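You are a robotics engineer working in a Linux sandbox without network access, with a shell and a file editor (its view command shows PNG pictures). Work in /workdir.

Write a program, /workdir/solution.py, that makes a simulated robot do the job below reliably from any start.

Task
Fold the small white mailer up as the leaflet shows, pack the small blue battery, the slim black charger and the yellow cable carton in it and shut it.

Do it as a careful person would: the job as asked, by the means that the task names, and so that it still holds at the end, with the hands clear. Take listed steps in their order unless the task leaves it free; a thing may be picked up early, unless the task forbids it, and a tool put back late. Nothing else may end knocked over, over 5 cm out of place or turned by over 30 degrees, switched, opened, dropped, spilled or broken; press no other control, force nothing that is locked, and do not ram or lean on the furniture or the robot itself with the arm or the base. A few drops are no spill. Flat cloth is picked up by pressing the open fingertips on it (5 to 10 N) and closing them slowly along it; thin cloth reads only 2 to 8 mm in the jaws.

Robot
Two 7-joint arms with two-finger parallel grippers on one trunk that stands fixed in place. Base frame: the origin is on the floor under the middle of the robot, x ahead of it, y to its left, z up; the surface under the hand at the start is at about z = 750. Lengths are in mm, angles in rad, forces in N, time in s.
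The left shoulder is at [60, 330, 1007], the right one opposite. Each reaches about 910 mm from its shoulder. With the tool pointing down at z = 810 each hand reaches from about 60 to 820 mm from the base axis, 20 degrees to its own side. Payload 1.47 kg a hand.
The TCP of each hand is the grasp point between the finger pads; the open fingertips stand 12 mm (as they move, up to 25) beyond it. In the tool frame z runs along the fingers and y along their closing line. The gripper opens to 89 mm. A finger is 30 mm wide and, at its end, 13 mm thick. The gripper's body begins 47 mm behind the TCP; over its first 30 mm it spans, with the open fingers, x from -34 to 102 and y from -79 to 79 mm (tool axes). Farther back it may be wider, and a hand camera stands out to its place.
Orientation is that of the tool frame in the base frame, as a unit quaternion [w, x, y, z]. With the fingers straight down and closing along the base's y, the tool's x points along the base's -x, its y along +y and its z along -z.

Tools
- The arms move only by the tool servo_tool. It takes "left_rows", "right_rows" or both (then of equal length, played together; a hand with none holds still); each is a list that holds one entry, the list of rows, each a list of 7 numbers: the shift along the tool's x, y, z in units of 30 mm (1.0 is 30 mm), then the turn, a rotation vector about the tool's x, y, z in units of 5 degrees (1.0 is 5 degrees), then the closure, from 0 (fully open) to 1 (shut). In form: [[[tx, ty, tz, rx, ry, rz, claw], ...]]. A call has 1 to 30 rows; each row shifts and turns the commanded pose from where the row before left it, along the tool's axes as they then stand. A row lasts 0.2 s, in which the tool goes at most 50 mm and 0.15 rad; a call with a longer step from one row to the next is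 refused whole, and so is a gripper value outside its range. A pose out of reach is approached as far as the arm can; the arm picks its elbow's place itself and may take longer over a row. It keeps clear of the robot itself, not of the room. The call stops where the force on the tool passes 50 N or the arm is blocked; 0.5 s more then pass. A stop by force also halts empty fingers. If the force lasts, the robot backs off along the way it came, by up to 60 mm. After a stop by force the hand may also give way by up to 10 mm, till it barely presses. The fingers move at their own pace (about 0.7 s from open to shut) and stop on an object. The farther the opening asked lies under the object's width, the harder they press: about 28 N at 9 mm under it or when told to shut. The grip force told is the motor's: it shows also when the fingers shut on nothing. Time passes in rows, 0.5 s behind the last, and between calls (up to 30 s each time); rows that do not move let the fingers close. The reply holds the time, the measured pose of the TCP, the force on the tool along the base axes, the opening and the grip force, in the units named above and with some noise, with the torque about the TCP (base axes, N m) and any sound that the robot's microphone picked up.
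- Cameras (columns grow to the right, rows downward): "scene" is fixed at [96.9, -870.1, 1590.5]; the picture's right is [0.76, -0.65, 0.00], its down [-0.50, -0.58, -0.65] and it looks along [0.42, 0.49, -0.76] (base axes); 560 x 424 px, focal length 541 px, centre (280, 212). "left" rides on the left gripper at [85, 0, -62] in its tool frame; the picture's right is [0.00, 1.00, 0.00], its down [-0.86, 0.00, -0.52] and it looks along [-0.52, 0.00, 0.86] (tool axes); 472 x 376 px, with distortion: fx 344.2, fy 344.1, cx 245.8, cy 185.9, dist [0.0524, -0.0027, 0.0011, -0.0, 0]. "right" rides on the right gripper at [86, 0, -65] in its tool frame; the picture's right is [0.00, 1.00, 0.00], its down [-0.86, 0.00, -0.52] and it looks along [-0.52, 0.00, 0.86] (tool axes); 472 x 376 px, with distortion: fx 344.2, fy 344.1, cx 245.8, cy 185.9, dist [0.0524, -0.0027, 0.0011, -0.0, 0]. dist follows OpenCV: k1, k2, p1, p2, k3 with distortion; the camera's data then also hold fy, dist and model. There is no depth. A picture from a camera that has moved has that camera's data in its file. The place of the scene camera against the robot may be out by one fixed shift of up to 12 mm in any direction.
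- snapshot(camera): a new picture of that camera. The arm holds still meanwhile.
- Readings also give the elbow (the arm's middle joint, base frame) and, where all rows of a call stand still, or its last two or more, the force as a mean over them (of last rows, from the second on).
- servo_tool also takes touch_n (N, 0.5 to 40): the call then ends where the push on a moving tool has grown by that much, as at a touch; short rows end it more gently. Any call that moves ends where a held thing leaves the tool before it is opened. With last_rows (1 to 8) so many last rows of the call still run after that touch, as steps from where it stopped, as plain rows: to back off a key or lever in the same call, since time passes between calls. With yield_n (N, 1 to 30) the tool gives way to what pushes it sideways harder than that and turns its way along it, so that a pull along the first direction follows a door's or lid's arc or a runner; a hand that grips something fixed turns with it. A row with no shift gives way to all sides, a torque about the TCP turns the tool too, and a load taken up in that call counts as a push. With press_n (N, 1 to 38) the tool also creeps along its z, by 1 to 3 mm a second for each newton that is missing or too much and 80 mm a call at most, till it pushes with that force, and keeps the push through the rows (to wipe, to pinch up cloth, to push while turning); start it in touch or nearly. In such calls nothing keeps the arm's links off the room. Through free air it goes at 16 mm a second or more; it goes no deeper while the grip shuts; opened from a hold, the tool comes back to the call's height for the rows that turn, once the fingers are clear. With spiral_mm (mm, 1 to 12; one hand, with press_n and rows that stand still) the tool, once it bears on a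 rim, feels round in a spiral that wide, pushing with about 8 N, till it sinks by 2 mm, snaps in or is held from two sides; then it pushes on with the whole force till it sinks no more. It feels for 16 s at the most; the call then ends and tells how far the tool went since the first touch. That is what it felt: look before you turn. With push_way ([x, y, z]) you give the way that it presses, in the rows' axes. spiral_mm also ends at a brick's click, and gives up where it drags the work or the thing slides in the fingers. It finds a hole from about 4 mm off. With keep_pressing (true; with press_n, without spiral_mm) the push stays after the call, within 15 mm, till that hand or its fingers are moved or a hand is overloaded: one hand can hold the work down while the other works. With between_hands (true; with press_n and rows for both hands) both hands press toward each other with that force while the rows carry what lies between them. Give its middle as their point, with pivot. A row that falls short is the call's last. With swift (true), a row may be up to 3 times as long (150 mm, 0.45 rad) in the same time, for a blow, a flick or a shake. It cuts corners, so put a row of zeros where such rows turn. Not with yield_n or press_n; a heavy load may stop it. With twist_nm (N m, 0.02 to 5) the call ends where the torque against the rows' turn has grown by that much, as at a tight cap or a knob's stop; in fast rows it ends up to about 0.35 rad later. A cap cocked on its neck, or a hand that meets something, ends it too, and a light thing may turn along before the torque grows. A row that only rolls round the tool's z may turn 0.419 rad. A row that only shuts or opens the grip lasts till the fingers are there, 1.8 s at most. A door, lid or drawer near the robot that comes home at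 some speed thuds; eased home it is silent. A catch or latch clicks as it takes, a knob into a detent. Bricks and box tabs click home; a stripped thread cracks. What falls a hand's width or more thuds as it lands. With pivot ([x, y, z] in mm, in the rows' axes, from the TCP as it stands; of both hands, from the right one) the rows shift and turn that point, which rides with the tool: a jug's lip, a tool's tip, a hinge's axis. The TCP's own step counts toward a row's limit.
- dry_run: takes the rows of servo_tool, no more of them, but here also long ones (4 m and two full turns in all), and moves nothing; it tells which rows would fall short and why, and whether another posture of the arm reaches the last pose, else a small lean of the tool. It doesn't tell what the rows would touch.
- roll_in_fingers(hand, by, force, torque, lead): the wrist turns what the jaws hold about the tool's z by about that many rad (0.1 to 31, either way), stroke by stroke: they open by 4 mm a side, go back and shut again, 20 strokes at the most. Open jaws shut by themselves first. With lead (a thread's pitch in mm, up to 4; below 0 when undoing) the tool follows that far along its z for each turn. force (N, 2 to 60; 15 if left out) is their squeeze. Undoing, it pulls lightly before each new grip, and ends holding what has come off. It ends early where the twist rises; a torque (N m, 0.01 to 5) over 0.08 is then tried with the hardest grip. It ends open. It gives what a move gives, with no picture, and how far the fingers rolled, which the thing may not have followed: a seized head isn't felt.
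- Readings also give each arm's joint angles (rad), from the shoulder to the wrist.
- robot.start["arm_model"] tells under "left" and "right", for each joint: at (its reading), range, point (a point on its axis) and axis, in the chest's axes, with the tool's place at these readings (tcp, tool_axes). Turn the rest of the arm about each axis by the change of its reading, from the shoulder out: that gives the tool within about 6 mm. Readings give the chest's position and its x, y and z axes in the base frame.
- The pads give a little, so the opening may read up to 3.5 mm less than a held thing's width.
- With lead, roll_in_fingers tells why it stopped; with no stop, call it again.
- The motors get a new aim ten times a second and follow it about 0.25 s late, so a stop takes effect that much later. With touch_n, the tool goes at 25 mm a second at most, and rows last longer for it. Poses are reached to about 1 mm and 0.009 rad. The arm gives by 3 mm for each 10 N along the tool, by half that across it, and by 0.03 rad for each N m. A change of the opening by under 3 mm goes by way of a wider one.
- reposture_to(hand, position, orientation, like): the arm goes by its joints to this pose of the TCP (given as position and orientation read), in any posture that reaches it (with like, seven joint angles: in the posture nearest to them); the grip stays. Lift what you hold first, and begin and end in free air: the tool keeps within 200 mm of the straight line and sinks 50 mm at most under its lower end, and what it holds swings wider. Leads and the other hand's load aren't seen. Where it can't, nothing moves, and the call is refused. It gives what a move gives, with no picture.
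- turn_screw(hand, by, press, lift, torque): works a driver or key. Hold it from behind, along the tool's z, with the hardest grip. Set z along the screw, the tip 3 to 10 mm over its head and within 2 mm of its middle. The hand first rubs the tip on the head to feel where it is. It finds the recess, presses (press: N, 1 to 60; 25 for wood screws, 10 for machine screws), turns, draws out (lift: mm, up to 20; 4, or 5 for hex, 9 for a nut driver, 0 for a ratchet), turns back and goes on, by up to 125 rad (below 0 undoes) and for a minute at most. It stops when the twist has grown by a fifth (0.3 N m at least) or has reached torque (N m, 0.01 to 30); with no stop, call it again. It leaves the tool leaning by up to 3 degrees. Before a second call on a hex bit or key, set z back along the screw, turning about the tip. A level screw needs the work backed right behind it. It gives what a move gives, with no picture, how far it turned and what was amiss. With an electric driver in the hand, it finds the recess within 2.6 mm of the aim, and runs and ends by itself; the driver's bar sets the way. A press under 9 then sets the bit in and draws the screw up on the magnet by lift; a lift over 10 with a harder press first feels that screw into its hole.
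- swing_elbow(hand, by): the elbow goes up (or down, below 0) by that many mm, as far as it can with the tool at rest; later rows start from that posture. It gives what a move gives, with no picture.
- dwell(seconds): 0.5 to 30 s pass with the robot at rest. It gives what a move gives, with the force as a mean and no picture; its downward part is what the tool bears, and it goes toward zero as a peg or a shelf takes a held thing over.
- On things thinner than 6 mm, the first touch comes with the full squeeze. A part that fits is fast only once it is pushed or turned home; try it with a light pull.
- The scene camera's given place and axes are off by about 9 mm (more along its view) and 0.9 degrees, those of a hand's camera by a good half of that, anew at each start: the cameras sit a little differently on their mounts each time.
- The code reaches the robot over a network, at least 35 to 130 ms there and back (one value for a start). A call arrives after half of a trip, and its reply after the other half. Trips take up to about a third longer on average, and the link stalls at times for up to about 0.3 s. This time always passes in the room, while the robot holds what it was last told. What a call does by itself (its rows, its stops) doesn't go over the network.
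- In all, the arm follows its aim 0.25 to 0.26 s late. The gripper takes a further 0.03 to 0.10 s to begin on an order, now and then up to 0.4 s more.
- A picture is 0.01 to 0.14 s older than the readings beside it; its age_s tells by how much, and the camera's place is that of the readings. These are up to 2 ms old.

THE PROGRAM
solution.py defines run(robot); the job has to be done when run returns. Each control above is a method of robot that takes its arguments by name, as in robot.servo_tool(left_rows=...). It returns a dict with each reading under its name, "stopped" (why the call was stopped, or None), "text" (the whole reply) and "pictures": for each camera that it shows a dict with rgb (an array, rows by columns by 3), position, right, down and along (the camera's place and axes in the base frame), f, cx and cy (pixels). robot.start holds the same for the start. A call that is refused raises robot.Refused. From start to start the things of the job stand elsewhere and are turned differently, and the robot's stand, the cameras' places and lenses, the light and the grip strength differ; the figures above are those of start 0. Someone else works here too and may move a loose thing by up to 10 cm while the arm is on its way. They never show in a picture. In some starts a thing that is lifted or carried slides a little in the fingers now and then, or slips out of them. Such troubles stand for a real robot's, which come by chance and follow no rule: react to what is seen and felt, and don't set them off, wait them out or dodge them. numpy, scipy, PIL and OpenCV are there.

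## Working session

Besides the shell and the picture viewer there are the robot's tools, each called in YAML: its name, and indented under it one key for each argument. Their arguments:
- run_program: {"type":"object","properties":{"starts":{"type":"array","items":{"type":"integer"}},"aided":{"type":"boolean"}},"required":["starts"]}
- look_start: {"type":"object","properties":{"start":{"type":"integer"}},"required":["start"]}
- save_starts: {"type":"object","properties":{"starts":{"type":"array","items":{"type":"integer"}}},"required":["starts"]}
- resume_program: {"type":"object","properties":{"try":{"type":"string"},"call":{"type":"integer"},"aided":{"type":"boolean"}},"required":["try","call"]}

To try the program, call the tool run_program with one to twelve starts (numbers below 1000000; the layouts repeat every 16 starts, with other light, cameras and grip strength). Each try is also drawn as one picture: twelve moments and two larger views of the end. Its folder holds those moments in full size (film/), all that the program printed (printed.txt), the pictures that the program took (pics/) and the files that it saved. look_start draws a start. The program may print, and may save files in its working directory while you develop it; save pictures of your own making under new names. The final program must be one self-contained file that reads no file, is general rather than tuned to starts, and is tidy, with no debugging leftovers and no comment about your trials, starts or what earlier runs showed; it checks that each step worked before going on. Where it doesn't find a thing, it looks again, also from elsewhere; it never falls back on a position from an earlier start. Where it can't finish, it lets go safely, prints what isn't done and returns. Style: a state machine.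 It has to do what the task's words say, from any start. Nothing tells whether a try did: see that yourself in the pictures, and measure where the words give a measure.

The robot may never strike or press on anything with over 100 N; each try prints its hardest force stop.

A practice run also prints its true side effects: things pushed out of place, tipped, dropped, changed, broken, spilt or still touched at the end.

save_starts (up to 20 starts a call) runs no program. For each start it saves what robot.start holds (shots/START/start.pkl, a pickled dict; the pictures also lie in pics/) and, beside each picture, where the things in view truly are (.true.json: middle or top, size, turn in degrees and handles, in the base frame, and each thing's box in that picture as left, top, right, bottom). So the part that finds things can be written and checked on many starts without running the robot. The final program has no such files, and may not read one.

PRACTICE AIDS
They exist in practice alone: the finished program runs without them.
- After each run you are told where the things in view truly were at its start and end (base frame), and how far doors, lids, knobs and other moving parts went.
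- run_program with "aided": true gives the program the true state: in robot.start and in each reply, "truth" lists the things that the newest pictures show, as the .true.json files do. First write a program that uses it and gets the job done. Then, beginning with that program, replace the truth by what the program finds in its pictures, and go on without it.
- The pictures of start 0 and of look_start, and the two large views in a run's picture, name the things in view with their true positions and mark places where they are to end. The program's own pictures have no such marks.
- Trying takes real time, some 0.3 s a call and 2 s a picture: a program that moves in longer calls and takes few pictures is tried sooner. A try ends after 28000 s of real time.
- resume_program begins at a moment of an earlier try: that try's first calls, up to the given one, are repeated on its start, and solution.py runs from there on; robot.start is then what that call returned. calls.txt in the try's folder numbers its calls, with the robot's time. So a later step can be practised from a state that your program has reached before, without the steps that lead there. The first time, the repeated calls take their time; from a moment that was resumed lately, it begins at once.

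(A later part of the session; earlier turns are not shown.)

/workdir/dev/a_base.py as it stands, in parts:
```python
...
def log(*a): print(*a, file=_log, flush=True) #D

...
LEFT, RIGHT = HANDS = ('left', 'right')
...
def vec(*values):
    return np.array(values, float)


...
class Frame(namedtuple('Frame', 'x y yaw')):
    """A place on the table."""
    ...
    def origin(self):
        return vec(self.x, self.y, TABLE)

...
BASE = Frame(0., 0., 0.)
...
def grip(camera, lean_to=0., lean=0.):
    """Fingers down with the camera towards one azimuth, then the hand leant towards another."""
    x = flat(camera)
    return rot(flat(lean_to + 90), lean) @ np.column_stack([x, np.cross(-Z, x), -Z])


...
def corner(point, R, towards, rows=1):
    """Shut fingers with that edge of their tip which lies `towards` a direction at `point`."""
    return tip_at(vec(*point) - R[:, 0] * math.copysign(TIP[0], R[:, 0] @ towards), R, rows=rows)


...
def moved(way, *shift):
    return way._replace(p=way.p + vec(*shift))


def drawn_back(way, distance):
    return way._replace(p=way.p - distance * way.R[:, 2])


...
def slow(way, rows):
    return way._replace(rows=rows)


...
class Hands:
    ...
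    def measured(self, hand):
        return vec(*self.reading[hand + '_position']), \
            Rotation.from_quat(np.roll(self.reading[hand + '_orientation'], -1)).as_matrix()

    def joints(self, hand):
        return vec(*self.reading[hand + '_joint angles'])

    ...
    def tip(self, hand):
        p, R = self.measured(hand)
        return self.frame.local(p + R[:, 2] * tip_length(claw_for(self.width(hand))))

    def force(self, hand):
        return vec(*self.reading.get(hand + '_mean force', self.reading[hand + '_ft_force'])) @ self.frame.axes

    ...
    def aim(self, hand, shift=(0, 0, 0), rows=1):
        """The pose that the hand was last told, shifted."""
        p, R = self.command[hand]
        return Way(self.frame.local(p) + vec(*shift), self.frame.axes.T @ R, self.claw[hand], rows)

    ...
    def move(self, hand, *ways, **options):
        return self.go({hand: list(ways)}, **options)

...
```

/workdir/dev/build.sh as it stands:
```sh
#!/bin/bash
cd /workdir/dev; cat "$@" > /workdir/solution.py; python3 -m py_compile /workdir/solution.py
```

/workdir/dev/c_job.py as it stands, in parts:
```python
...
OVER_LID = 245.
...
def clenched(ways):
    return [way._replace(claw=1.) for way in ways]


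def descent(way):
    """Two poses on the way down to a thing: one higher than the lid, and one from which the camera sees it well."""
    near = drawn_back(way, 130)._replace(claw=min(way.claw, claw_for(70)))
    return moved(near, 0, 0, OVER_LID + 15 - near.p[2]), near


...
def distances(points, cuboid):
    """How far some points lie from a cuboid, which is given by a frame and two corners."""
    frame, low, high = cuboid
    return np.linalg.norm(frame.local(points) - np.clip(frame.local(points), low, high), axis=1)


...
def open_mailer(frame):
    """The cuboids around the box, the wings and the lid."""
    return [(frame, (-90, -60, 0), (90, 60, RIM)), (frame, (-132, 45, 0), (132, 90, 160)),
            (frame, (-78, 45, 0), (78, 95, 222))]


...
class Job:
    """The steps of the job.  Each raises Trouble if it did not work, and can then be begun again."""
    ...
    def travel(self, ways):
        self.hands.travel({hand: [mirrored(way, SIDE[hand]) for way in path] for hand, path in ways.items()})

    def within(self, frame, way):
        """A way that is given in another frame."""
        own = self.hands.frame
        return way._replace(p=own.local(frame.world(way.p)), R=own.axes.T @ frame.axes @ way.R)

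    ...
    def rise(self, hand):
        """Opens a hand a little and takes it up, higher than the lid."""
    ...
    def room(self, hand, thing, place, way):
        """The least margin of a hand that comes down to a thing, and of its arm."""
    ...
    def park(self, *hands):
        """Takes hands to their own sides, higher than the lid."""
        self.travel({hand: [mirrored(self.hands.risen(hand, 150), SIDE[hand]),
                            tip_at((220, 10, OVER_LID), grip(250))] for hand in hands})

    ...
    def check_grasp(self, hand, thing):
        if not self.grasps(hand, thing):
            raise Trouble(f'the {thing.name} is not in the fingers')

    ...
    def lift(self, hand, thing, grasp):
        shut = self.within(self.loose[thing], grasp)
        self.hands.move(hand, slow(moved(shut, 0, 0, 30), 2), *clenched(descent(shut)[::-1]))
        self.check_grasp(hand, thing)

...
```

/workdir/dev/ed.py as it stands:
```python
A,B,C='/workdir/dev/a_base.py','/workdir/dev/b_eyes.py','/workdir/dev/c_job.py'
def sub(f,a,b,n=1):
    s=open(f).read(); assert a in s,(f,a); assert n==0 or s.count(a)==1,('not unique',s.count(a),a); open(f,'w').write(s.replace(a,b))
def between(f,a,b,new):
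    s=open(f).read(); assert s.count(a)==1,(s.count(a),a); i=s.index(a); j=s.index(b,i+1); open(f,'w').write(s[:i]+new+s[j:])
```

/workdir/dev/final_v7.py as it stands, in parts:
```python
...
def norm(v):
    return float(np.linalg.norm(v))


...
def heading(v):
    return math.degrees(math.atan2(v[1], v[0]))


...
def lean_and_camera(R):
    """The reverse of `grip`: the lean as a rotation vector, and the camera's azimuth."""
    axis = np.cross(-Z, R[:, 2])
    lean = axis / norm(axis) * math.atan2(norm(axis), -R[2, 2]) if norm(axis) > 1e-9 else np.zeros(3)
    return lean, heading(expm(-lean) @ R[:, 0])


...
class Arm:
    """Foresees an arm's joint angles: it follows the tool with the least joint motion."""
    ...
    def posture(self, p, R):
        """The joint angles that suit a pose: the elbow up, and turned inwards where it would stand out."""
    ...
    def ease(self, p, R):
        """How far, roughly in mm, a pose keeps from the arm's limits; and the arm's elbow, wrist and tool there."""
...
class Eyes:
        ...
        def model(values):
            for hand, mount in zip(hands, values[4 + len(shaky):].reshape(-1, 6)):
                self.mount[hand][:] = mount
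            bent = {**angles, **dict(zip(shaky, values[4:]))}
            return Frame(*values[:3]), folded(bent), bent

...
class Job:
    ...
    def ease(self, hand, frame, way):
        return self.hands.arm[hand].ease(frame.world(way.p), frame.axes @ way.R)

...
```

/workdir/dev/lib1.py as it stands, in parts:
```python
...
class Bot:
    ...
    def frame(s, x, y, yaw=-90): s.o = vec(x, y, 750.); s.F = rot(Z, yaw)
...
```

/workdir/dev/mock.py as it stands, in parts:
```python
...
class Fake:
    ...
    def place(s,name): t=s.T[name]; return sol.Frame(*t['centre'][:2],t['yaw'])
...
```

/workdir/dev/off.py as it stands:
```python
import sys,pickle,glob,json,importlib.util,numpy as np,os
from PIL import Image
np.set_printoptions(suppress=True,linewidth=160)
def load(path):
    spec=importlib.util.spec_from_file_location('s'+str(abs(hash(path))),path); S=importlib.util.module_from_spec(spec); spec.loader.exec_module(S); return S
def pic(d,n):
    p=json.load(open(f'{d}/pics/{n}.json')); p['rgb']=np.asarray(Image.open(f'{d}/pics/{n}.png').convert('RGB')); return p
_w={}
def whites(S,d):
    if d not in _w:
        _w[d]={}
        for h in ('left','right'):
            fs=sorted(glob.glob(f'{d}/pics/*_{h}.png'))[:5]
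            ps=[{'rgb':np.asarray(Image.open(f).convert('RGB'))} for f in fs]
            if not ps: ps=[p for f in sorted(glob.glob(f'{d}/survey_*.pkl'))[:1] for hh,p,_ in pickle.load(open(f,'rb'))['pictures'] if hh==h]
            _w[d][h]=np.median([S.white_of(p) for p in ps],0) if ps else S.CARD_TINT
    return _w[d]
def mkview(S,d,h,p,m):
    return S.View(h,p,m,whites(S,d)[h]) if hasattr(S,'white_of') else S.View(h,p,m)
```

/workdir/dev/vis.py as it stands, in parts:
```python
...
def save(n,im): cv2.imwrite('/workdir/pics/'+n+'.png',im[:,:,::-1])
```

View /workdir/runs/107_start244/film.png

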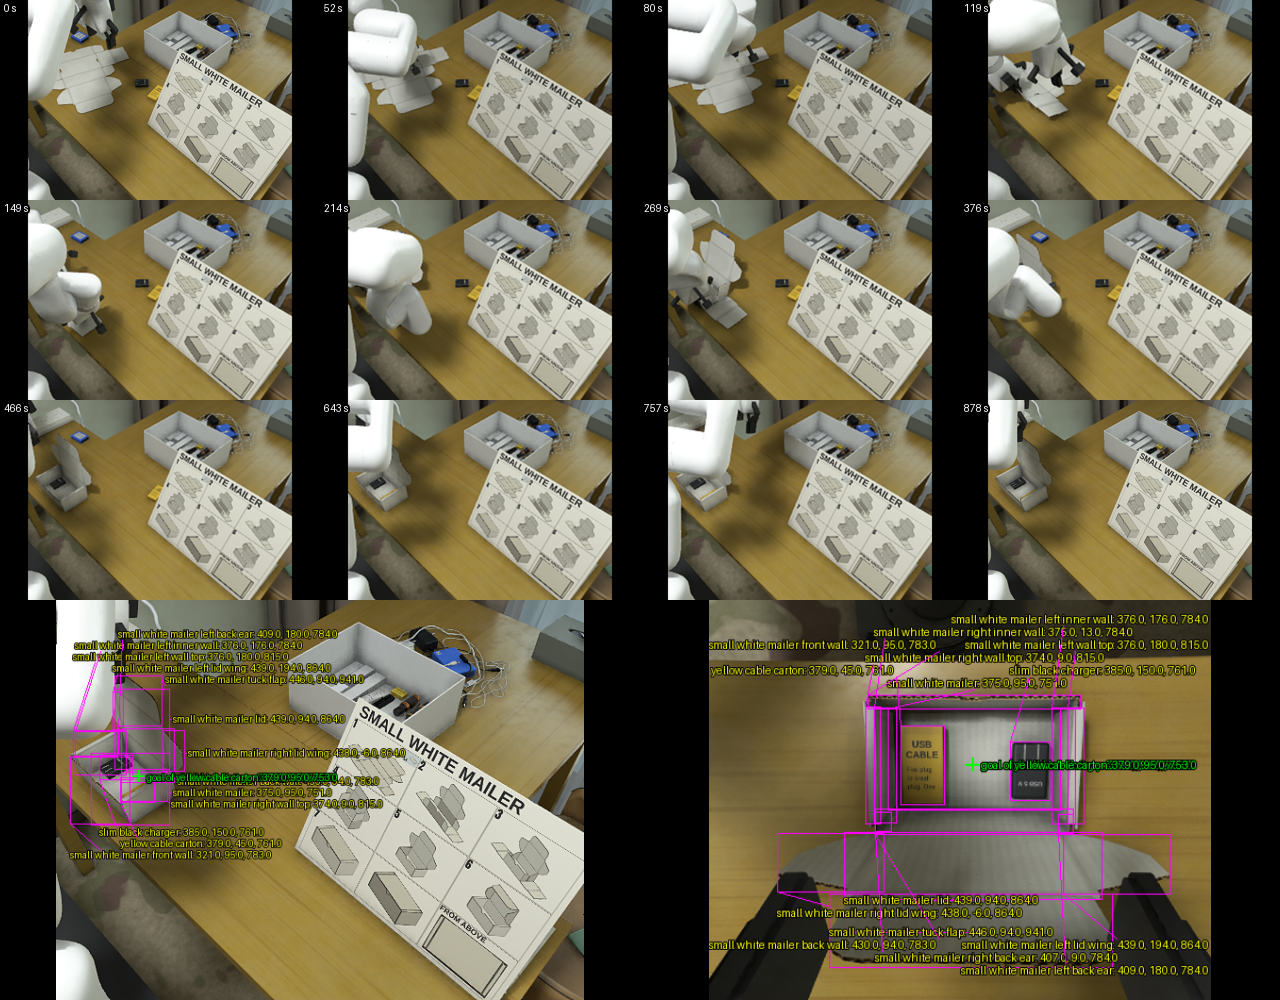

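```bash
cd /workdir && python3 - <<'E'
import json,glob
for f in sorted(glob.glob('/workdir/runs/107_start256/pics/*.json')):
    n=int(f.split('/')[-1][:3])
    if 295<n:
        j=json.load(open(f)); print(f.split('/')[-1][:-5], [round(x) for x in j['position']], end='; ')
from PIL import Image, ImageDraw
names=[('244','308_left'),('244','325_left'),('244','329_left'),('256','306_left'),('256','326_right'),('256','368_left'),('256','375_right'),('256','379_right'),('256','398_right'),('256','425_left'),('256','433_right'),('256','437_right')]
W,H=378,301; im=Image.new('RGB',(W*4,H*3))
for i,(s,n) in enumerate(names):
    p=Image.open(f'runs/107_start{s}/pics/{n}.png').convert('RGB').resize((W,H)); ImageDraw.Draw(p).text((4,4),s+' '+n,fill=(255,0,0)); im.paste(p,((i%4)*W,(i//4)*H))
im.save('pics/a.png')
E
echo; tail -48 runs/107_start256/calls.txt | awk '{printf "%s:%s%s ", $1,$2,($4=="servo_tool"?"":substr($4,1,4))}'
```

```text
301_right [336, -29, 1116]; 306_left [600, 268, 948]; 317_left [435, 119, 1125]; 318_right [437, -177, 1130]; 321_left [374, 207, 1141]; 322_right [375, -272, 1138]; 325_left [497, 64, 1142]; 326_right [501, -116, 1149]; 329_left [300, 150, 1150]; 330_right [301, -212, 1149]; 334_left [474, 67, 1157]; 335_right [490, -120, 1157]; 338_right [340, -29, 1116]; 343_left [434, 117, 1128]; 344_right [433, -181, 1124]; 347_left [372, 207, 1138]; 348_right [372, -265, 1141]; 352_left [495, 58, 1146]; 353_right [498, -117, 1146]; 356_left [298, 152, 1148]; 357_right [302, -213, 1152]; 360_left [474, 70, 1156]; 361_right [492, -120, 1157]; 368_left [340, 192, 1057]; 375_right [340, -251, 1058]; 379_right [404, -181, 1004]; 398_right [480, -233, 1013]; 408_left [446, 115, 1125]; 409_right [444, -184, 1126]; 412_left [378, 205, 1138]; 413_right [381, -274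, 1140]; 416_left [493, 58, 1145]; 417_right [512, -121, 1148]; 425_left [348, 186, 1057]; 433_right [348, -256, 1058]; 437_right [416, -151, 975]; 
361:744.9 362:745.0snap 363:745.1snap 364:748.7 365:750.3 366:750.4snap 367:750.5snap 368:754.4 369:758.8 370:760.2repo 371:762.4repo 372:766.7 373:768.2repo 374:769.7repo 375:769.8snap 376:772.7 377:774.3 378:776.7 379:777.7 380:778.7 381:779.5 382:779.6snap 383:783.4 384:786.8 385:796.9 386:797.0snap 387:799.6 388:800.4 389:802.9 390:803.9 391:804.9 392:810.7 393:812.1 394:813.5 395:814.4 396:816.8 397:818.4 398:819.9 399:821.3 400:822.1 401:823.5 402:824.4 403:825.8 404:826.7 405:828.1 406:828.9 407:830.3 408:831.2 
```

View /workdir/pics/a.png

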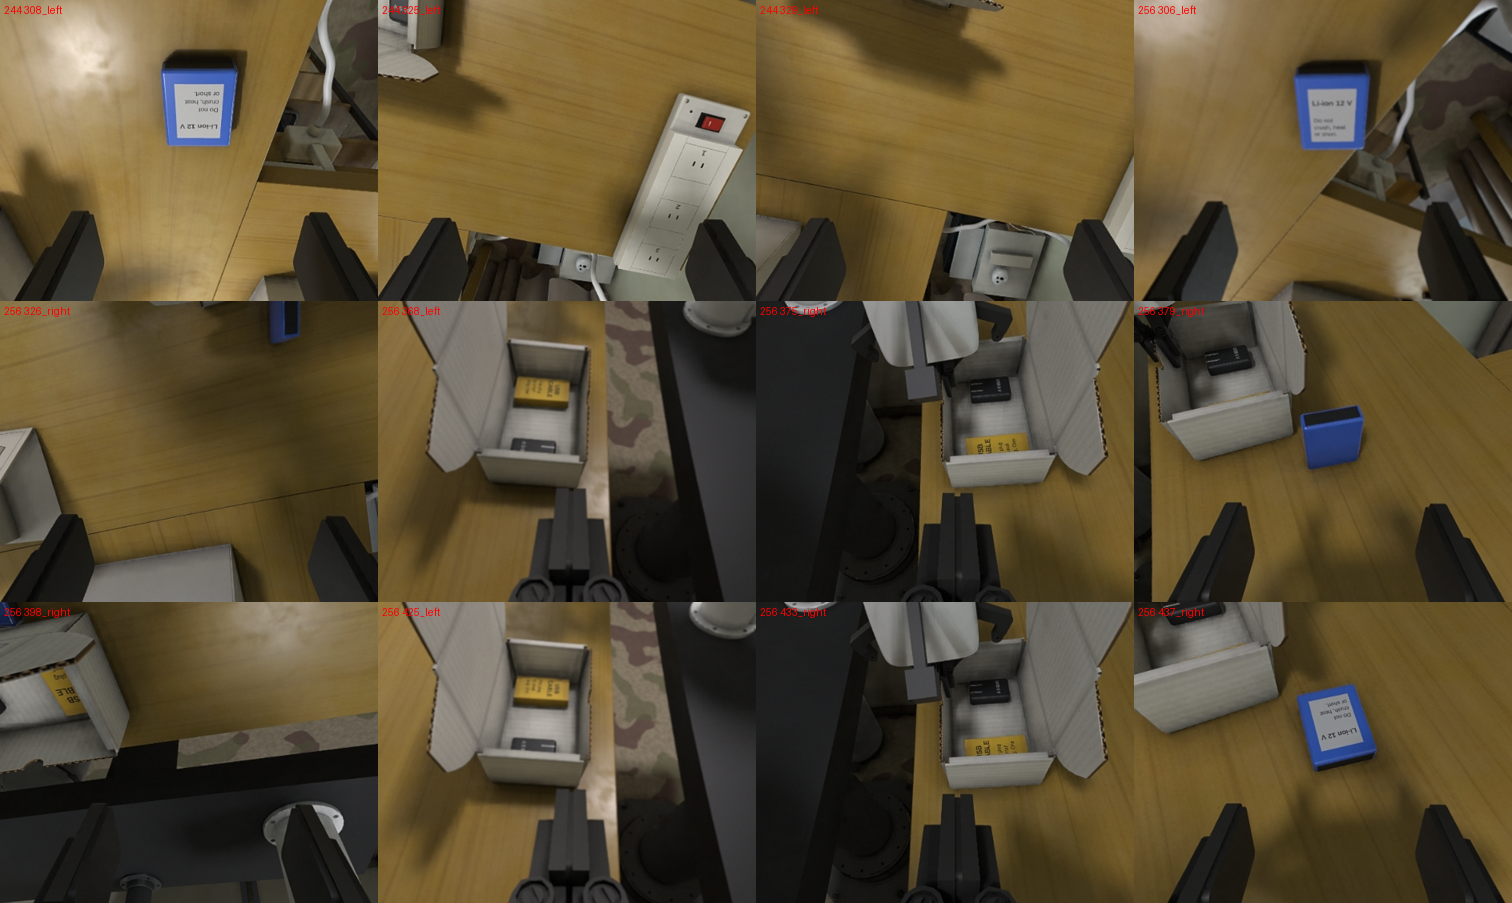

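```bash
cd /workdir && for d in runs/{078,081,084,087,093,096,099,107}_start*; do t=$(grep -h "pack the" $d/printed.txt | grep -v "^Not done" | sed 's/Trouble in "pack the //; s/": the [a-z]* [a-z]* [a-z]* is/:/; s/the arm stopped (stopped (\(left\|right\) hand): the held thing left.*/LEFTTOOL/' | cut -c1-48 | uniq | tr '\n' '|'); [ -n "$t" ] && echo "${d#runs/} $(grep -c '^Not done' $d/printed.txt) $t" | cut -c1-200; done; ls -d runs/{078,081,084,087,093,096,099,107}_start* | wc -l; sed -n '/^def open_mailer/,/^def gap/p' dev/c_job.py; grep -n "def clearance" -B1 -A16 dev/a_base.py; grep -n "^FROM_BESIDE" dev/c_job.py;  grep -n "def viewing" -A6 dev/a_base.py; grep -n "def grip" -A8 dev/a_base.py
```

```text
078_start105 0 charger": there was nothing under the fingers|charger": the arm stopped (out of reach)|
078_start110 0 cable carton": LEFTTOOL|cable carton: not in the fingers|battery: not in the fingers|
078_start116 0 battery: not in the fingers|battery": LEFTTOOL|
078_start95 0 cable carton": LEFTTOOL|
078_start97 0 cable carton": there was nothing under the finge|
081_start165 0 battery: not in the fingers|
081_start169 0 charger": there was nothing under the fingers|charger": the arm stopped (out of reach)|
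081_start171 0 cable carton": there was nothing under the finge|
084_start178 0 charger: not in the fingers|
084_start185 0 cable carton: not in the fingers|
084_start189 0 cable carton": the fingers met the top of the ye|
084_start191 1 charger: not in the fingers|charger: hemmed in|
087_start192 0 battery: not in the fingers|
087_start196 0 battery": LEFTTOOL|
087_start199 0 cable carton: not in the fingers|
093_start212 0 cable carton": there was nothing under the finge|
093_start214 1 charger": there was nothing under the fingers|charger": the arm stopped (out of reach)|
093_start217 0 charger: not in the fingers|
096_start224 0 cable carton": there was nothing under the finge|
096_start225 0 charger: not in the fingers|charger: not where it was|
096_start228 1 cable carton": there was nothing under the finge|battery: not in the fingers|battery": LEFTTOOL|battery: not to be seen in the mailer|
096_start229 0 battery: not in the fingers|
096_start233 0 cable carton: not where it was|
099_start227 0 cable carton": the fingers met the top of the ye|
099_start237 0 cable carton": LEFTTOOL|
107_start242 0 cable carton: not in the fingers|
107_start244 1 battery: not in the fingers|battery: not to be seen in the mailer|
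107_start251 0 charger: not in the fingers|
107_start255 0 charger": there was nothing under the fingers|charger: not in the fingers|
107_start256 1 battery": LEFTTOOL|battery: not to be seen in the mailer|battery: not where it was|battery": the arm stopped (out of reach)|
96
def open_mailer(frame):
    """The cuboids around the box, the wings and the lid."""
    return [(frame, (-90, -60, 0), (90, 60, RIM)), (frame, (-132, 45, 0), (132, 90, 160)),
            (frame, (-78, 45, 0), (78, 95, 222))]


def clearance(p, R, width, obstacles):
    """How far a hand, taken as a cluster of balls, keeps from some cuboids."""
    finger = (width / 2 + 3, 10, 12), (width / 2 + 16, -28, 13), (62, -60, 17), (62, -85, 16)
    balls = np.array([(0, side * y, z, radius) for side in (-1, 1) for y, z, radius in finger]
                     + [(0, 0, -85, 42), (-38, 0, -105, 22), (0, 0, -150, 48), (0, 0, -215, 48)]
                     + [(85, 0, -68, 21), (65, 0, -112, 18)])
    return min((distances(p + balls[:, :3] @ R.T, cuboid) - balls[:, 3]).min() for cuboid in obstacles)


def in_turn(hands, move):
    """Moves one hand after the other.  A hand that is hindered gets another turn later."""
    waiting, spare_turns = list(hands), 4
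    while waiting:
        hand = waiting.pop(0)
        try:
            move(hand)
        except Trouble:
            if not spare_turns:
                raise
            waiting.append(hand)
            spare_turns -= 1


class Job:
    """The steps of the job.  Each raises Trouble if it did not work, and can then be begun again."""

    def __init__(self, robot):
        self.robot = robot
        self.hands = Hands(robot)
        self.eyes = Eyes(robot)
        self.angles = {}     # the creases as they are believed to stand
        self.edge = None     # the x of the table's front edge
        self.home = None     # the place near that edge where the mailer is worked on
        self.held = None     # the hand on the front wall
        self.loose = {}      # where the things lie that are not packed yet
        self.packed = {}     # where the others lie in the mailer
        self.fence = {}      # the y up to which the table beside a thing is sure to be free
        self.handled = None  # the last thing that the fingers went for; it may have fallen
        self.missed = BASE   # the last place where a close look did not show a thing
        self.lost = False    # whether the mailer has to be searched for
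        self.surveyed = False   # whether that has just been done
        self.doubts = []     # how else the creases may stand if the present step breaks off, the flattest first

    # ------------------------------------------------------------ small moves

    def own(self, hand, *ways, **options):
        """Plays ways that are written for the right hand."""
        return self.hands.move(hand, *(mirrored(way, SIDE[hand]) for way in ways), **options)

    def travel(self, ways):
        self.hands.travel({hand: [mirrored(way, SIDE[hand]) for way in path] for hand, path in ways.items()})

    def within(self, frame, way):
        """A way that is given in another frame."""
        own = self.hands.frame
        return way._replace(p=own.local(frame.world(way.p)), R=own.axes.T @ frame.axes @ way.R)

    def ease(self, hand, frame, way):
        return self.hands.arm[hand].ease(frame.world(way.p), frame.axes @ way.R)

    def land(self, hand, way, force, above=8., below=8.):
        """Comes down until the fingers touch, which they should do at `way`, and presses."""
        self.hands.move(hand, moved(way, 0, 0, above))
        if not self.hands.move(hand, moved(way, 0, 0, -below), step=2, touch_n=2.5):
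            raise Trouble('there was nothing under the fingers')
        self.hands.press(hand, force)

    def rise(self, hand):
        """Opens a hand a little and takes it up, higher than the lid."""
        hands = self.hands
        if hands.tip(hand)[2] < OVER_LID - 20:
            way = hands.unloaded(hand, rows=4)
            if hands.width(hand) > 1:
                way = way._replace(claw=claw_for(min(hands.width(hand) + 16, FULL_OPENING)))
            hands.move(hand, way)
            back = drawn_back(slow(way, 1), 70)
            hands.travel({hand: [back, moved(back, 0, 0, max(0., OVER_LID - back.p[2]))]})

    def withdraw(self):
        """Lets go of the mailer and takes both hands up."""
        self.release()
        in_turn(HANDS, self.rise)

    # ------------------------------------------------------------ looking

    def look(self, hand):
        """Finds the mailer anew near where it was.  Returns the picture, and how far it has moved in mm."""
        view, before = self.eyes.view(hand), self.hands.frame
        place, angles, share = self.eyes.fit([view], before, self.angles)
        if share < 0.8:   # a wall that is hard to see may have been taken for another edge
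            firm = self.eyes.fit([view], before, self.angles, firm=True)
            place, angles, share = firm if firm[2] > share else (place, angles, share)
        self.hands.seen(place, angles, share, before); self.hands.keep('look', [view], frame=tuple(before), angles=self.angles, held=bool(self.held)) #D
        certain, self.surveyed = self.held or self.surveyed, False
        if share < (0.4 if certain else 0.7):
            self.lost = True
            raise Trouble('the mailer is not where it was')
        shift = before.local(place.origin)
        if self.held:   # the fingers tell the rest better than the camera does
            if abs(shift[1]) > 10 or abs(wrap(place.yaw - before.yaw)) > 8:
                raise Trouble('the mailer has slid in the fingers')
            along = (shift[0] + SIDE[hand] * SIDE_VIEW_ERROR) * X
            place = Frame(*before.world(along)[:2], before.yaw)
            self.held = self.held._replace(anchor=self.held.anchor - along)
        self.hands.frame = place
        if not self.angles.get('left outer'):   # after that the walls stand firm
            self.angles = angles
        return view, norm(shift) + 1.5 * abs(wrap(place.yaw - before.yaw))

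    def views_from(self, poses):
        """Pictures from poses in the base frame.  The hand that is further over on the other's side goes first."""
        in_turn(sorted(poses, key=lambda hand: -SIDE[hand] * self.hands.measured(hand)[0][1]),
                lambda hand: self.hands.travel({hand: [self.within(BASE, poses[hand])]}))
        return [self.eyes.view(hand) for hand in poses]

    def survey(self):
        """Looks over the table from above, finds the mailer and the table's edge, and calibrates the cameras."""
        first = self.edge is None
        views = [self.eyes.view(hand, self.robot.start) for hand in HANDS] if first else []
        for count, (x, y, z, camera, lean) in enumerate(
                ((360, 130, 400, 180, 20), (480, 220, 330, 120, 0), (520, 110, 380, 180, 18), (400, 250, 400, 150, 0))):
            views += self.views_from({
                hand: tip_at((x, -side * y, z), grip(180 + side * (180 - camera), 0, lean), FULL_OPENING)
                for hand, side in SIDE.items()})
            if not count:
                continue
            near = None if first or count == 3 else self.hands.frame
            # A panel that is wrongly thought raised costs the match nothing, so the first good match is taken.
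            found = [self.eyes.find_mailer(views[-4:], {**self.angles, **doubt}, near) for doubt in [{}, *self.doubts]]
            best = max(share for *_, share in found)
            log('   doubts', [({k: round(v) for k, v in a.items()}, round(float(s), 2)) for _, a, s in found]) #D
            place, angles, share = next(match for match in found if match[2] > best - 0.04)
            if first:
                place, angles, share = self.eyes.fit(views, place, angles, calibrate=True)
                self.edge = self.eyes.table_edge(views, place.x - 80)
            self.hands.keep('survey', views, frame=tuple(place), angles=self.angles) #D
            self.hands.seen(place, angles, share, place); log('edge', self.edge, {h: np.round(m, 1).tolist() for h, m in self.eyes.mount.items()}) #D
            if share > 0.68 and self.edge:
                self.hands.frame, self.angles, self.doubts = place, angles, []
                self.lost, self.surveyed = False, True
                x = max(self.edge + 70, 350.)
                y = np.clip(place.y - 20, np.interp(x, (400, 460), (-45, 25)), 90)
                self.home = self.home or Frame(x, y, SQUARE)
                return
            views = views[-2:]
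        self.edge = None if first else self.edge
        raise Trouble('the mailer is not to be seen')

    # ------------------------------------------------------------ holding the front wall

    def pinch(self, hand, stance):
        more = np.interp(self.angles['front'], (55, 72), (12, 0))   # for a wall that leans further out
        astride = [jaws(stance, 42 + 2 * more, z - stance.z, -8 - more) for z in (100, 76, 52 - more)]
        closing = ((42, -8), (30, -7), (20, -6), (12, -4), (6, -1.5), (0, 0), (0, 0), (0, 0), (0, 0))
        self.hands.move(hand, *astride[:2])
        if self.hands.move(hand, astride[2], step=5, touch_n=5):
            raise Trouble('the fingers met the top of the front wall')
        self.hands.move(hand, *(jaws(stance, width, 0, v) for width, v in closing))
        self.held = Hold(hand, stance, vec(self.hands.tip(hand)[0], -CREASE - stance.z * sind(stance.tilt), 0))
        self.angles['front'] = 90. - stance.tilt
        self.hands.say('pinched', [hand], fw=90 - stance.tilt) #D
        self.check_hold()

    def check_hold(self):
        if not 1.2 < self.hands.width(self.held.hand) < 6:
            raise Trouble('the front wall is not in the fingers')

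    def follow(self):
        """Moves the mailer's frame along with the fingers that hold it."""
        frame = self.hands.frame
        x, y, _ = frame.world(self.hands.tip(self.held.hand) - self.held.anchor)
        self.hands.frame = Frame(x, y, frame.yaw)

    def shift_to(self, place):
        """The holding hand lifts the front wall a little and takes the mailer to a place."""
        hands, hand = self.hands, self.held.hand
        way = hands.unloaded(hand, 8 * Z, rows=2)
        hands.move(hand, way, self.within(place, way), self.within(place, moved(way, 0, 0, -8)), step=30, turn=0.06)
        hands.frame = place
        self.check_hold()

    def release(self):
        if not self.held:
            return
        self.follow()
        (hand, stance, _), self.held = self.held, None
        up = self.hands.tip(hand)[2] - stance.z + 1
        opening = ((8, -2), (16, -5), (28, -7), (42, -8), (42, -8))
        self.hands.move(hand, jaws(stance, 0, up, rows=2), *(jaws(stance, width, up, v) for width, v in opening),
                        jaws(stance, 42, 100 - stance.z, -8))
        self.angles['front'] = 86. if self.angles.get('left outer') else 76.
        self.hands.say('released', [hand]) #D

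    def hold(self, hand, low=False, swing=False):
        """The hand clamps the front wall, brings the mailer before the other hand and holds it down.

        A `low` hold reaches to the floor and has its camera outwards, clear of a hand over the side wall.
        With `swing` the other hand needs room to swing a panel round.  Returns that hand's picture.
        """
        hands, worker = self.hands, OTHER[hand]
        stance = Stance(SIDE[hand], 50, 8.5, 0, 7, 4) if low else Stance(SIDE[hand], 40, 30, 180, 0, 5)
        inward, outward = FROM_BESIDE, viewing((50, -20, 20), grip(350, 0, 7), 320)
        if not self.held or self.held[:2] != (hand, stance):
            self.release()
            self.travel({worker: self.by_way_of_side(worker, FROM_BESIDE),
                         hand: self.by_way_of_side(hand, outward if low else inward)})
            self.look(hand)
            self.pinch(hand, stance)
        place, frame = self.home, hands.frame
        if worker == RIGHT and swing:   # the further from the table's edge, the more may stand on the right
            place = place._replace(y=place.y + max(0., place.x - self.edge - 110))
        if norm(place.origin - frame.origin) > 15 or frame.x < 370 or abs(wrap(place.yaw - frame.yaw)) > 6:
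            self.shift_to(place)
        hands.press(hand, 14)
        self.follow()
        self.travel({worker: [inward]})
        hands.say('held') #D
        return self.look(worker)[0]

    def by_way_of_side(self, hand, way):
        """A path that does any large roll beside the mailer."""
        up = mirrored(self.hands.risen(hand, 150), SIDE[hand])
        camera, goal = lean_and_camera(up.R)[1], lean_and_camera(way.R)[1]
        if abs(wrap(goal - camera)) < 50:
            return [up, way]
        return [up, tip_at((160, -30, 175), grip(camera)), tip_at((170, -20, 175), grip(goal)), way]

    # ------------------------------------------------------------ front and back wall

    def carry_path(self):
        """The places on the way to the work place: the blank is turned near the table's edge, where there is room."""
        start, goal = self.hands.frame, self.home
        turn = wrap(goal.yaw - start.yaw)
        if abs(turn) < 45:
< truncated lines 272-786 >
....origin) @ hands.frame.axes
        hands.move(hand, hands.aim(hand, shift), step=8)
        hands.say('dragged', [hand]) #D
        hands.move(hand, hands.aim(hand, 15 * Z, rows=2), *clenched(descent(hands.aim(hand))[::-1]))
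        self.loose[thing] = goal._replace(yaw=self.loose[thing].yaw)

    def drag_clear(self, hand, thing):
        """Frees a thing that is too far off or hemmed in.  If the mailer is in the way, it is held aside meanwhile."""
        place, mailer = self.loose[thing], self.hands.frame
        if min(distances(place.origin[None], cuboid)[0] for cuboid in open_mailer(mailer)) > 30:
            self.drag(hand, thing, self.free_places(hand, thing, mailer))
            return
        self.hold(OTHER[hand])
        self.park(hand)
        aside = self.home._replace(y=self.home.y + 140 * SIDE[hand])
        goals = self.free_places(hand, thing, aside)
        self.shift_to(aside)
        try:
            self.drag(hand, thing, goals)
        finally:
            self.rise(hand)
            self.shift_to(self.home)
        self.release()
        self.park(OTHER[hand])

    def grasps(self, hand, thing):
        return abs(self.hands.width(hand) - thing.width + 1) < 4 or self.hands.mock

    def check_grasp(self, hand, thing):
        if not self.grasps(hand, thing):
            raise Trouble(f'the {thing.name} is not in the fingers')

    def pick(self, hand, thing):
        """Grasps a thing.  Returns the grasp in the frame of the place where it lay."""
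        hands = self.hands
        if self.best_grasp(hand, thing, self.loose[thing])[0] < 5:
            self.drag_clear(hand, thing)
        margin, grasp = self.best_grasp(hand, thing, self.loose[thing])
        log('grasp', thing.name, round(margin), round(heading((self.loose[thing].axes @ grasp.R)[:, 0]))) #D
        if margin < -5:
            raise Trouble(f'there is no room to grasp the {thing.name}')
        way = self.approach(hand, thing, grasp)
        hands.move(hand, drawn_back(way, 22))
        if hands.move(hand, way, step=5, touch_n=4):
            raise Trouble(f'the fingers met the top of the {thing.name}')
        grasp = tip_at(grasp.p + grasp.R[:, 2] * tip_length(grasp.claw), grasp.R, thing.width)._replace(claw=1.)
        shut = self.within(self.loose[thing], grasp)
        hands.move(hand, slow(shut, 3), slow(shut, 2))
        hands.say('gripped', [hand]) #D
        self.check_grasp(hand, thing)
        return grasp

    def lay_flat(self, thing):
        """Tilts a thing that stands on its edge, to the side with more room, until it lies down by itself."""
        hand = self.hand_for(thing)
        grasp = moved(self.pick(hand, thing), 0, 0, 3)
        tilted = max((turned(grasp, side * thing.width / 2 * X, rot(Y, 38 * side)) for side in (-1, 1)),
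                     key=lambda way: self.room(hand, thing, self.loose[thing], way))
        self.hands.move(hand, *(self.within(self.loose[thing], way) for way in (grasp, slow(tilted, 8))))
        self.hands.say('tilted', [hand]) #D
        self.rise(hand)

    def locate(self, thing):
        """Searches for a thing.  If it has fallen and stands on its edge, it is laid flat."""
        shapes, self.handled = on_edge(thing) if self.handled is thing else [], None
        self.seek_things(*shapes)
        for shape in shapes:
            if shape in self.loose:
                self.lay_flat(shape)
                self.seek_things()

    def lift(self, hand, thing, grasp):
        shut = self.within(self.loose[thing], grasp)
        self.hands.move(hand, slow(moved(shut, 0, 0, 30), 2), *clenched(descent(shut)[::-1]))
        self.check_grasp(hand, thing)

    def put_back(self, hand, thing, grasp):
        hands, shut = self.hands, self.within(self.loose[thing], grasp)
        hands.travel({hand: [hands.risen(hand, OVER_LID), *clenched(descent(shut)), drawn_back(shut, 25)]})
        hands.move(hand, shut, step=5, touch_n=3)

    def look_inside(self, hand):
        """Looks straight down into the mailer."""
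        way = viewing((0, 35, 10), grip(270, 90, 20), 360)
        self.hands.travel({hand: [way._replace(claw=self.hands.claw[hand])]})
        return self.look(hand)

    def put(self, hand, thing, u, push):
        """Sets the held thing down in the mailer at `u`, and pushes it on to one side."""
        hands, R = self.hands, grip(270, 270, 10)

        def at(u, z, width, rows=1):
            return tip_at((u, 3, z), R, width, rows)

        def held(z):
            return at(u, z, thing.width)._replace(claw=1.)

        before = hands.frame
        if self.look_inside(hand)[1] < 8:   # the held thing hides much, so only a clear change counts
            hands.frame = before
        self.check_grasp(hand, thing)
        # For the thing that goes between the others, the fingers stay above these.
        low = thing.height - 10 + CARD if push else CHARGER.height + CARD + 4.5
        hands.move(hand, moved(held(OVER_LID), 0, -25, 0), held(130), held(90))
        hands.move(hand, held(low), step=5, touch_n=4)
        hands.say('down', [hand]) #D
        height = max(low, hands.tip(hand)[2])
        if height > 48:
            raise Trouble(f'something is in the way of the {thing.name}')
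        ways = [at(u, height, thing.width + 8, 4), at(u, max(height, 30), thing.width + 8, 2)]
        if push and height < low + 10:
            inner, last = u - push * (thing.width / 2 + 15), push * (60.5 - thing.width)
            ways += [at(inner, 30, 0, 3), at(inner, 12, 0, 2), at(last, 12, 0, 6), at(last - 6 * push, 14, 0)]
        hands.move(hand, *ways, drawn_back(slow(ways[-1], 2), 90),
                   moved(drawn_back(ways[-1], 90), 0, -10, OVER_LID - 100))

    def pack(self, thing, u, push):
        self.release()
        if thing not in self.loose:
            self.locate(thing)
        hand, self.handled = self.hand_for(thing), thing
        if thing in self.loose:   # else it may have slipped from the fingers into the mailer
            grasp = self.pick(hand, thing)
            if not push:
                faces = [place.x - math.copysign(other.width / 2, place.x) for other, place in self.packed.items()]
                u = np.clip(sum(faces) / 2, -10, 10)
            try:
                self.lift(hand, thing, grasp)
                self.put(hand, thing, u, push)
            except (Trouble, self.robot.Refused):
                if self.grasps(hand, thing):
                    self.put_back(hand, thing, grasp)
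                raise
            del self.loose[thing]
        score, place = self.eyes.find_thing(self.look_inside(hand)[:1], thing, self.hands.frame, 70, packed=True)
        self.hands.saw(thing, score, place) #D
        frame = self.hands.frame
        u, v, _ = frame.local(place.origin)
        if score < 0.5 or abs(v) > CREASE - thing.width / 2 + 5:
            raise Trouble(f'the {thing.name} is not to be seen in the mailer')
        self.packed[thing] = Frame(u, v, wrap(2 * (place.yaw - frame.yaw)) / 2)
        log('packed', np.round(self.packed[thing])) #D

    # ------------------------------------------------------------ the lid

    def lean_on_wall(self):
        """The right hand holds the mailer down by the top of its side wall, clear of the lid."""
        if self.hands.mock and self.angles.get('flap'): return #D
        if self.hands.force(RIGHT)[2] > 10:
            return
        if not self.angles.get('flap'):   # once folded, the flap hangs over the front wall
            self.hold(LEFT)
        way = corner((85.5, 0, RIM), grip(175, -5, 82), -Z)
        self.travel({RIGHT: [moved(way, 50, 0, 70)]})
        self.own(RIGHT, moved(way, 30, 0, 22), moved(way, 0, 0, 10), slow(way, 2))
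        self.hands.press(RIGHT, 22)
        self.hands.say('leaning') #D
        if abs(self.hands.tip(RIGHT)[2] - RIM - TIP[0]) > 5 and not self.hands.mock:
            self.lost = True
            raise Trouble('the side wall is not under the fingers')
        self.release()
        self.travel({LEFT: [tip_at((150, -30, 170), grip(180, 0, 30))]})

    def fold_flap(self):
        """The left hand pinches the flap from its side and rolls it over.  It first draws a leaning lid back."""
        def at(lid, flap, width=0., u=46):
            return tip_at(on_lid(lid, flap, 33) + vec(u, 1, 0), rot(X, lid + flap) @ grip(0, 0, 90), width)

        self.lean_on_wall()
        start = (self.angles['lid'], self.angles['flap']) if self.angles.get('flap') else (0, 0)
        self.travel({LEFT: [tip_at((190, 20, 200), grip(90, 0, 45)), at(0, 0, 50, 150),
                            at(*start, 50, 150), at(*start, 50, 100)]})
        self.own(LEFT, at(*start, 50), *(at(*start, width) for width in (30, 15, 0, 0, 0)))
        self.hands.say('pinched') #D
        if not 1.2 < self.hands.width(LEFT) < 6 and not self.hands.mock:
            raise Trouble('the flap is not in the fingers')
        if start[0] > 20:
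            self.own(LEFT, *(at(lid, start[1]) for lid in np.linspace(start[0], -25, 10)), at(-10, start[1]))
            self.hands.say('drawn back') #D
        self.own(LEFT, *(at(0, flap) for flap in np.arange(92, start[1], -7.7)[::-1]))
        self.hands.say('flap', tf=90) #D
        self.own(LEFT, *(at(0, flap) for flap in np.linspace(85, 48, 6)),
                 at(0, 48, 12), at(0, 48, 24), at(0, 48, 24), at(0, 48, 24, 110))
        self.hands.say('let go', tf=45) #D
        self.angles.update(lid=0., flap=45.)

    def shut_lid(self):
        """Fingers astride the crease fold the flap under and steer it in behind the front wall; then they press."""
        hands = self.hands

        def astride(lid, flap, along=35, steepest=-30.):
            front, rear = on_lid(lid, flap, along, CARD / 2), on_lid(lid, flap, -34, 3.5)
            tilt, width = rot(X, max(steepest, heading((rear - front)[1:]))), min(56., norm(rear - front))
            return tip_at(front + tilt @ Y * width / 2 - 6 * X, tilt @ grip(180), width, 2)

        def on_top(lid, tilt, width=0., back=34., rows=2):
            """The rear finger is on the lid."""
            R = rot(X, tilt)
            return tip_at(on_lid(lid, 0, -back, CARD / 2) - R @ Y * width / 2 - 6 * X, R @ grip(180), width, rows)

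        if self.angles['lid'] > 20:
            self.fold_flap()
        self.lean_on_wall()
        above = moved(astride(-7, 46, steepest=-20.), 0, 0, 35)
        self.travel({LEFT: [moved(above, 130, 0, 0)]})
        self.own(LEFT, above, moved(astride(-7, 46), 0, 0, 10))
        hands.say('above') #D
        self.own(LEFT, *(astride(*angles) for angles in ((0, 53), (7, 63), (12, 76), (16, 90), (20, 104), (30, 109))))
        hands.say('under', l=25, tf=110) #D
        if hands.force(LEFT)[2] > 10 or hands.tip(LEFT)[2] > 135:
            raise Trouble('the fingers slid off the flap')
        self.angles.update(lid=45., flap=52.)   # as they spring back unless the flap gets in
        self.own(LEFT, *(astride(*angles) for angles in (
            (42, 110), (52, 110), (57, 110), (61, 110), (66, 107), (70, 103, 27), (74, 97, 20), (77, 91, 15))))
        hands.say('steered', l=72, tf=105) #D
        self.own(LEFT, on_top(77, 5, 48), on_top(77, -10, 50), on_top(77, -20, 50),
                 *(on_top(77, -20, width, rows=1) for width in (35, 18, 0, 0)))
        hands.say('on top', l=76, tf=100) #D
        for lid in (84, 88, 92, 95, 98, 101):
            self.own(LEFT, on_top(lid, min(0, lid - 92), back=26))
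            hands.say(f'lid {lid}', l=min(lid, 90), tf=90) #D
            if hands.force(LEFT)[2] > (12 if hands.tip(LEFT)[2] < RIM + 2 else 6):
                break
        height = hands.tip(LEFT)[2]
        hands.move(LEFT, hands.aim(LEFT, 12 * Z, rows=4), hands.aim(LEFT, 90 * Z, rows=3))
        hands.move(RIGHT, hands.aim(RIGHT, 25 * Z, rows=3), hands.aim(RIGHT, (60, 0, 70), rows=2))
        hands.say('free') #D
        if height > RIM + 1 and not hands.mock:
            raise Trouble('the lid does not go down')
        self.travel({LEFT: [viewing((0, 0, RIM), grip(175, 0, 75), 300)],
                     RIGHT: [tip_at((220, 0, 180), grip(175, 0, 30))]})
        shut = {**self.angles, 'back': 90., 'lid': 90., 'flap': 90.}
        hands.say('end') #D
        if self.eyes.stands_out(self.eyes.view(LEFT), hands.frame, shut, {'lid': 68.}) > 0.5:
            raise Trouble('the lid has sprung open')


STEPS = (
    ('find the mailer', Job.survey),
    ('fold the front wall', Job.fold_front_wall),
    ('break the back crease', Job.break_back_crease),
    ('carry the blank', Job.carry),
    ('fold the back wall', Job.fold_back_wall),
    ('fold the right ears', Job.fold_ears, RIGHT),
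    ('fold the left ears', Job.fold_ears, LEFT),
    ('fold the left side', Job.fold_side, LEFT),
    ('fold the right side', Job.fold_side, RIGHT),
    ('pack the charger', Job.pack, CHARGER, -17., -1),
    ('pack the cable carton', Job.pack, CARTON, 15., 1),
    ('pack the battery', Job.pack, BATTERY, 0., 0),
    ('fold the left wing', Job.fold_wing, LEFT),
    ('fold the right wing', Job.fold_wing, RIGHT),
    ('fold the flap', Job.fold_flap),
    ('shut the lid', Job.shut_lid))
TRIES = 8


def run(robot):
    job, names = Job(robot), [step[0] for step in STEPS]
    state, failures = 0, dict.fromkeys(names, 0)
    while state < len(STEPS):
        name, step, *arguments = STEPS[state]
        log('==', name, 'cpu %.0f' % time.process_time()) #D
        if name == STOP: return #D
        try:
            if job.lost or job.doubts:
                job.survey()
            step(job, *arguments)
            state, job.doubts = state + 1, []
        except (Trouble, robot.Refused) as trouble:
            print(f'Trouble in "{name}": {trouble}')
            log('TROUBLE', trouble); job.hands.say('trouble') #D
            failures[name] += 1
            job.loose = {}
            try:
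                job.withdraw()
            except (Trouble, robot.Refused):
                failures[name] = TRIES
            if failures[name] >= TRIES:
                print('Not done: ' + ', '.join(names[state:]))
                return
            state = names.index(getattr(trouble, 'back_to', None) or name)
    print('The mailer is folded, packed and shut.')
18:FROM_BESIDE = viewing((55, -45, 30), grip(175, 0, 62), 320)
149:def viewing(point, R, distance, width=0.):
150-    """The hand's camera looks at `point` from this distance."""
151-    return Way(vec(*point) - R @ (CAMERA + distance * GAZE), R, claw_for(width), 1)
152-
153-
154-def moved(way, *shift):
155-    return way._replace(p=way.p + vec(*shift))
126:def grip(camera, lean_to=0., lean=0.):
127-    """Fingers down with the camera towards one azimuth, then the hand leant towards another."""
128-    x = flat(camera)
129-    return rot(flat(lean_to + 90), lean) @ np.column_stack([x, np.cross(-Z, x), -Z])
130-
131-
132-def lean_and_camera(R):
133-    """The reverse of `grip`: the lean as a rotation vector, and the camera's azimuth."""
134-    axis = np.cross(-Z, R[:, 2])
```

```bash
cd /workdir && cat > /tmp/t4.py <<'E'
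import sys,json,pickle; sys.path.insert(0,'/workdir/dev')
from off import *
S=load('/workdir/dev/final_v7.py')
st=pickle.load(open(sorted(glob.glob('/workdir/shots/0/start.pkl'))[0],'rb'))
arm=S.Arm(st['arm_model']['right'],st['chest position'])
for n in ('379_right','437_right'):
    j=json.load(open(f'/workdir/runs/107_start256/pics/{n}.json'))
    r,d,a=(np.array(j[k]) for k in ('right','down','along'))
    z=0.86*a-0.52*d; x=-0.52*a-0.86*d; R=np.column_stack([x/np.linalg.norm(x),r,z/np.linalg.norm(z)])
    p=np.array(j['position'])-R@np.array([86,0,-65]); lean,cam=S.lean_and_camera(R)
    print(n,'tcp',p.round(),'tool z',R[:,2].round(2),'lean',np.degrees(np.linalg.norm(lean)).round(),'to',round(S.heading(-R[:,2])),'camera',round(cam),'touch',(p+130*R[:,2]).round())
touch=np.array([365,-220,769.])-14*R[:,2]
for name,q in (('touch',touch),('near',touch-130*R[:,2]),('high',np.r_[(touch-130*R[:,2])[:2],1010])):
    print(name,q.round(),round(arm.ease(q,R)[0]),arm.posture(q,R).round(2),'wrist',(q-S.WRIST*R[:,2]).round())
print(arm.model['range'].round(2).tolist(), S.WRIST)
E
python3 /tmp/t4.py
```

```text
379_right tcp [ 413. -160.  899.] tool z [ 0.32  0.85 -0.42] lean 65.0 to -111 camera 69 touch [455. -50. 844.]
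437_right tcp [ 418. -147.  867.] tool z [ 0.34  0.75 -0.57] lean 55.0 to -114 camera 66 touch [462. -49. 793.]
touch [ 360. -230.  777.] 10 [-0.18  0.06  0.    2.86  1.66  0.93 -2.88] wrist [ 277. -416.  918.]
near [ 317. -328.  851.] 4 [-0.72 -0.3   0.    2.92  1.01  1.19 -2.6 ] wrist [ 234. -513.  992.]
high [ 317. -328. 1010.] 56 [-0.82 -0.74  0.    2.74  0.86  1.62 -2.15] wrist [ 234. -513. 1151.]
[[-3.05, 3.05], [-2.02, 2.06], [-3.05, 3.05], [-0.05, 3.16], [-3.05, 3.05], [-1.66, 3.11], [-3.05, 3.05]] 247.0
```

```bash
cd /workdir && PYTHONPATH=dev python3 - <<'E'
from ed import *
sub(C,"""            back = drawn_back(slow(way, 1), 70)
            hands.travel({hand: [back, moved(back, 0, 0, max(0., OVER_LID - back.p[2]))]})
""","""            back = drawn_back(slow(way, 1), 70)
            try:
                hands.travel({hand: [back, moved(back, 0, 0, max(0., OVER_LID - back.p[2]))]})
            except Trouble:   # an arm that is folded too tightly to draw back gains room as the hand stands up
                upright = way._replace(p=vec(*hands.tip(hand)[:2], OVER_LID), R=grip(lean_and_camera(way.R)[1]))
                hands.move(hand, upright, step=20, turn=0.08)
""")
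sub(C,"""    def lift(self, hand, thing, grasp):
        shut = self.within(self.loose[thing], grasp)
        self.hands.move(hand, slow(moved(shut, 0, 0, 30), 2), *clenched(descent(shut)[::-1]))
        self.check_grasp(hand, thing)
""","""    def lift(self, hand, thing, grasp):
        \"\"\"Brings the held thing in from the table's far edge, as far as there is room, and then up.\"\"\"
        start, mailer = self.loose[thing], open_mailer(self.hands.frame)

        def free(place):
            return place.x > self.edge + 240 and self.room(hand, thing, place, grasp) > 10 \\
                and min(distances(place.origin[None], cuboid)[0] for cuboid in mailer) > 90

        inward = [start._replace(x=start.x - distance) for distance in range(30, 151, 30)]
        shut, *_, over = (self.within(place, grasp) for place in (start, start, *itertools.takewhile(free, inward)))
        log('   inward', round(norm(shut.p - over.p))) #D
        self.hands.move(hand, slow(moved(shut, 0, 0, 25), 2), moved(over, 0, 0, 30), *clenched(descent(over)[::-1]))
        self.check_grasp(hand, thing)
""")
E
cat > dev/x9.py <<'E'


def run(robot):
    job = Job(robot); h = job.hands; h.frame = Frame(380, -36, -90)
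    def show(tag):
        print(tag, 't%.1f' % h.reading['clock'], np.round(h.measured(RIGHT)[0]), np.round(h.joints(RIGHT), 2), np.round(h.force(RIGHT)))
    job.park(*HANDS); show('parked')
    R = grip(66, -114, 55)
    for gx, gy in ((365, -220), (350, -250), (330, -215)):
        way = job.within(BASE, corner((465, -45, 45), R, -Z))
        h.travel({RIGHT: descent(way)}); h.move(RIGHT, way); show('on')
        try:
            h.move(RIGHT, h.aim(RIGHT, vec(gx - 465, gy + 45, 0) @ h.frame.axes), step=15); show('dragged')
            h.move(RIGHT, h.aim(RIGHT, 15 * Z, rows=2), *clenched(descent(h.aim(RIGHT))[::-1]))
        except Trouble as t: print(t, [l for l in h.reading['text'].split('\n') if 'reach' in l])
        show('retreat')
        try: job.rise(RIGHT)
        except Trouble as t: print('RISE', t, [l for l in h.reading['text'].split('\n') if 'reach' in l])
        show('risen'); job.park(RIGHT); show('parked')
E
dev/build.sh a_base.py b_eyes.py c_job.py x9.py; cat dev/mockall.sh
```

```text
#!/bin/bash
# usage: [STOP=..] mockall.sh starts...
cd /workdir; printf '%s\n' "$@" | xargs -P2 -I{} sh -c 'OMP_NUM_THREADS=1 OPENBLAS_NUM_THREADS=1 python3 dev/mock.py {} > /tmp/m{}.txt 2>&1'
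for n in "$@"; do echo "--- $n"; grep -v "^The mailer" /tmp/m$n.txt | grep -vE "^[0-9]+ fold_front_wall (over|down) t[0-9]+ hh-?[0-9]+$|132 t[0-9]+ l:tf/body4$" | cut -c1-140; done
```

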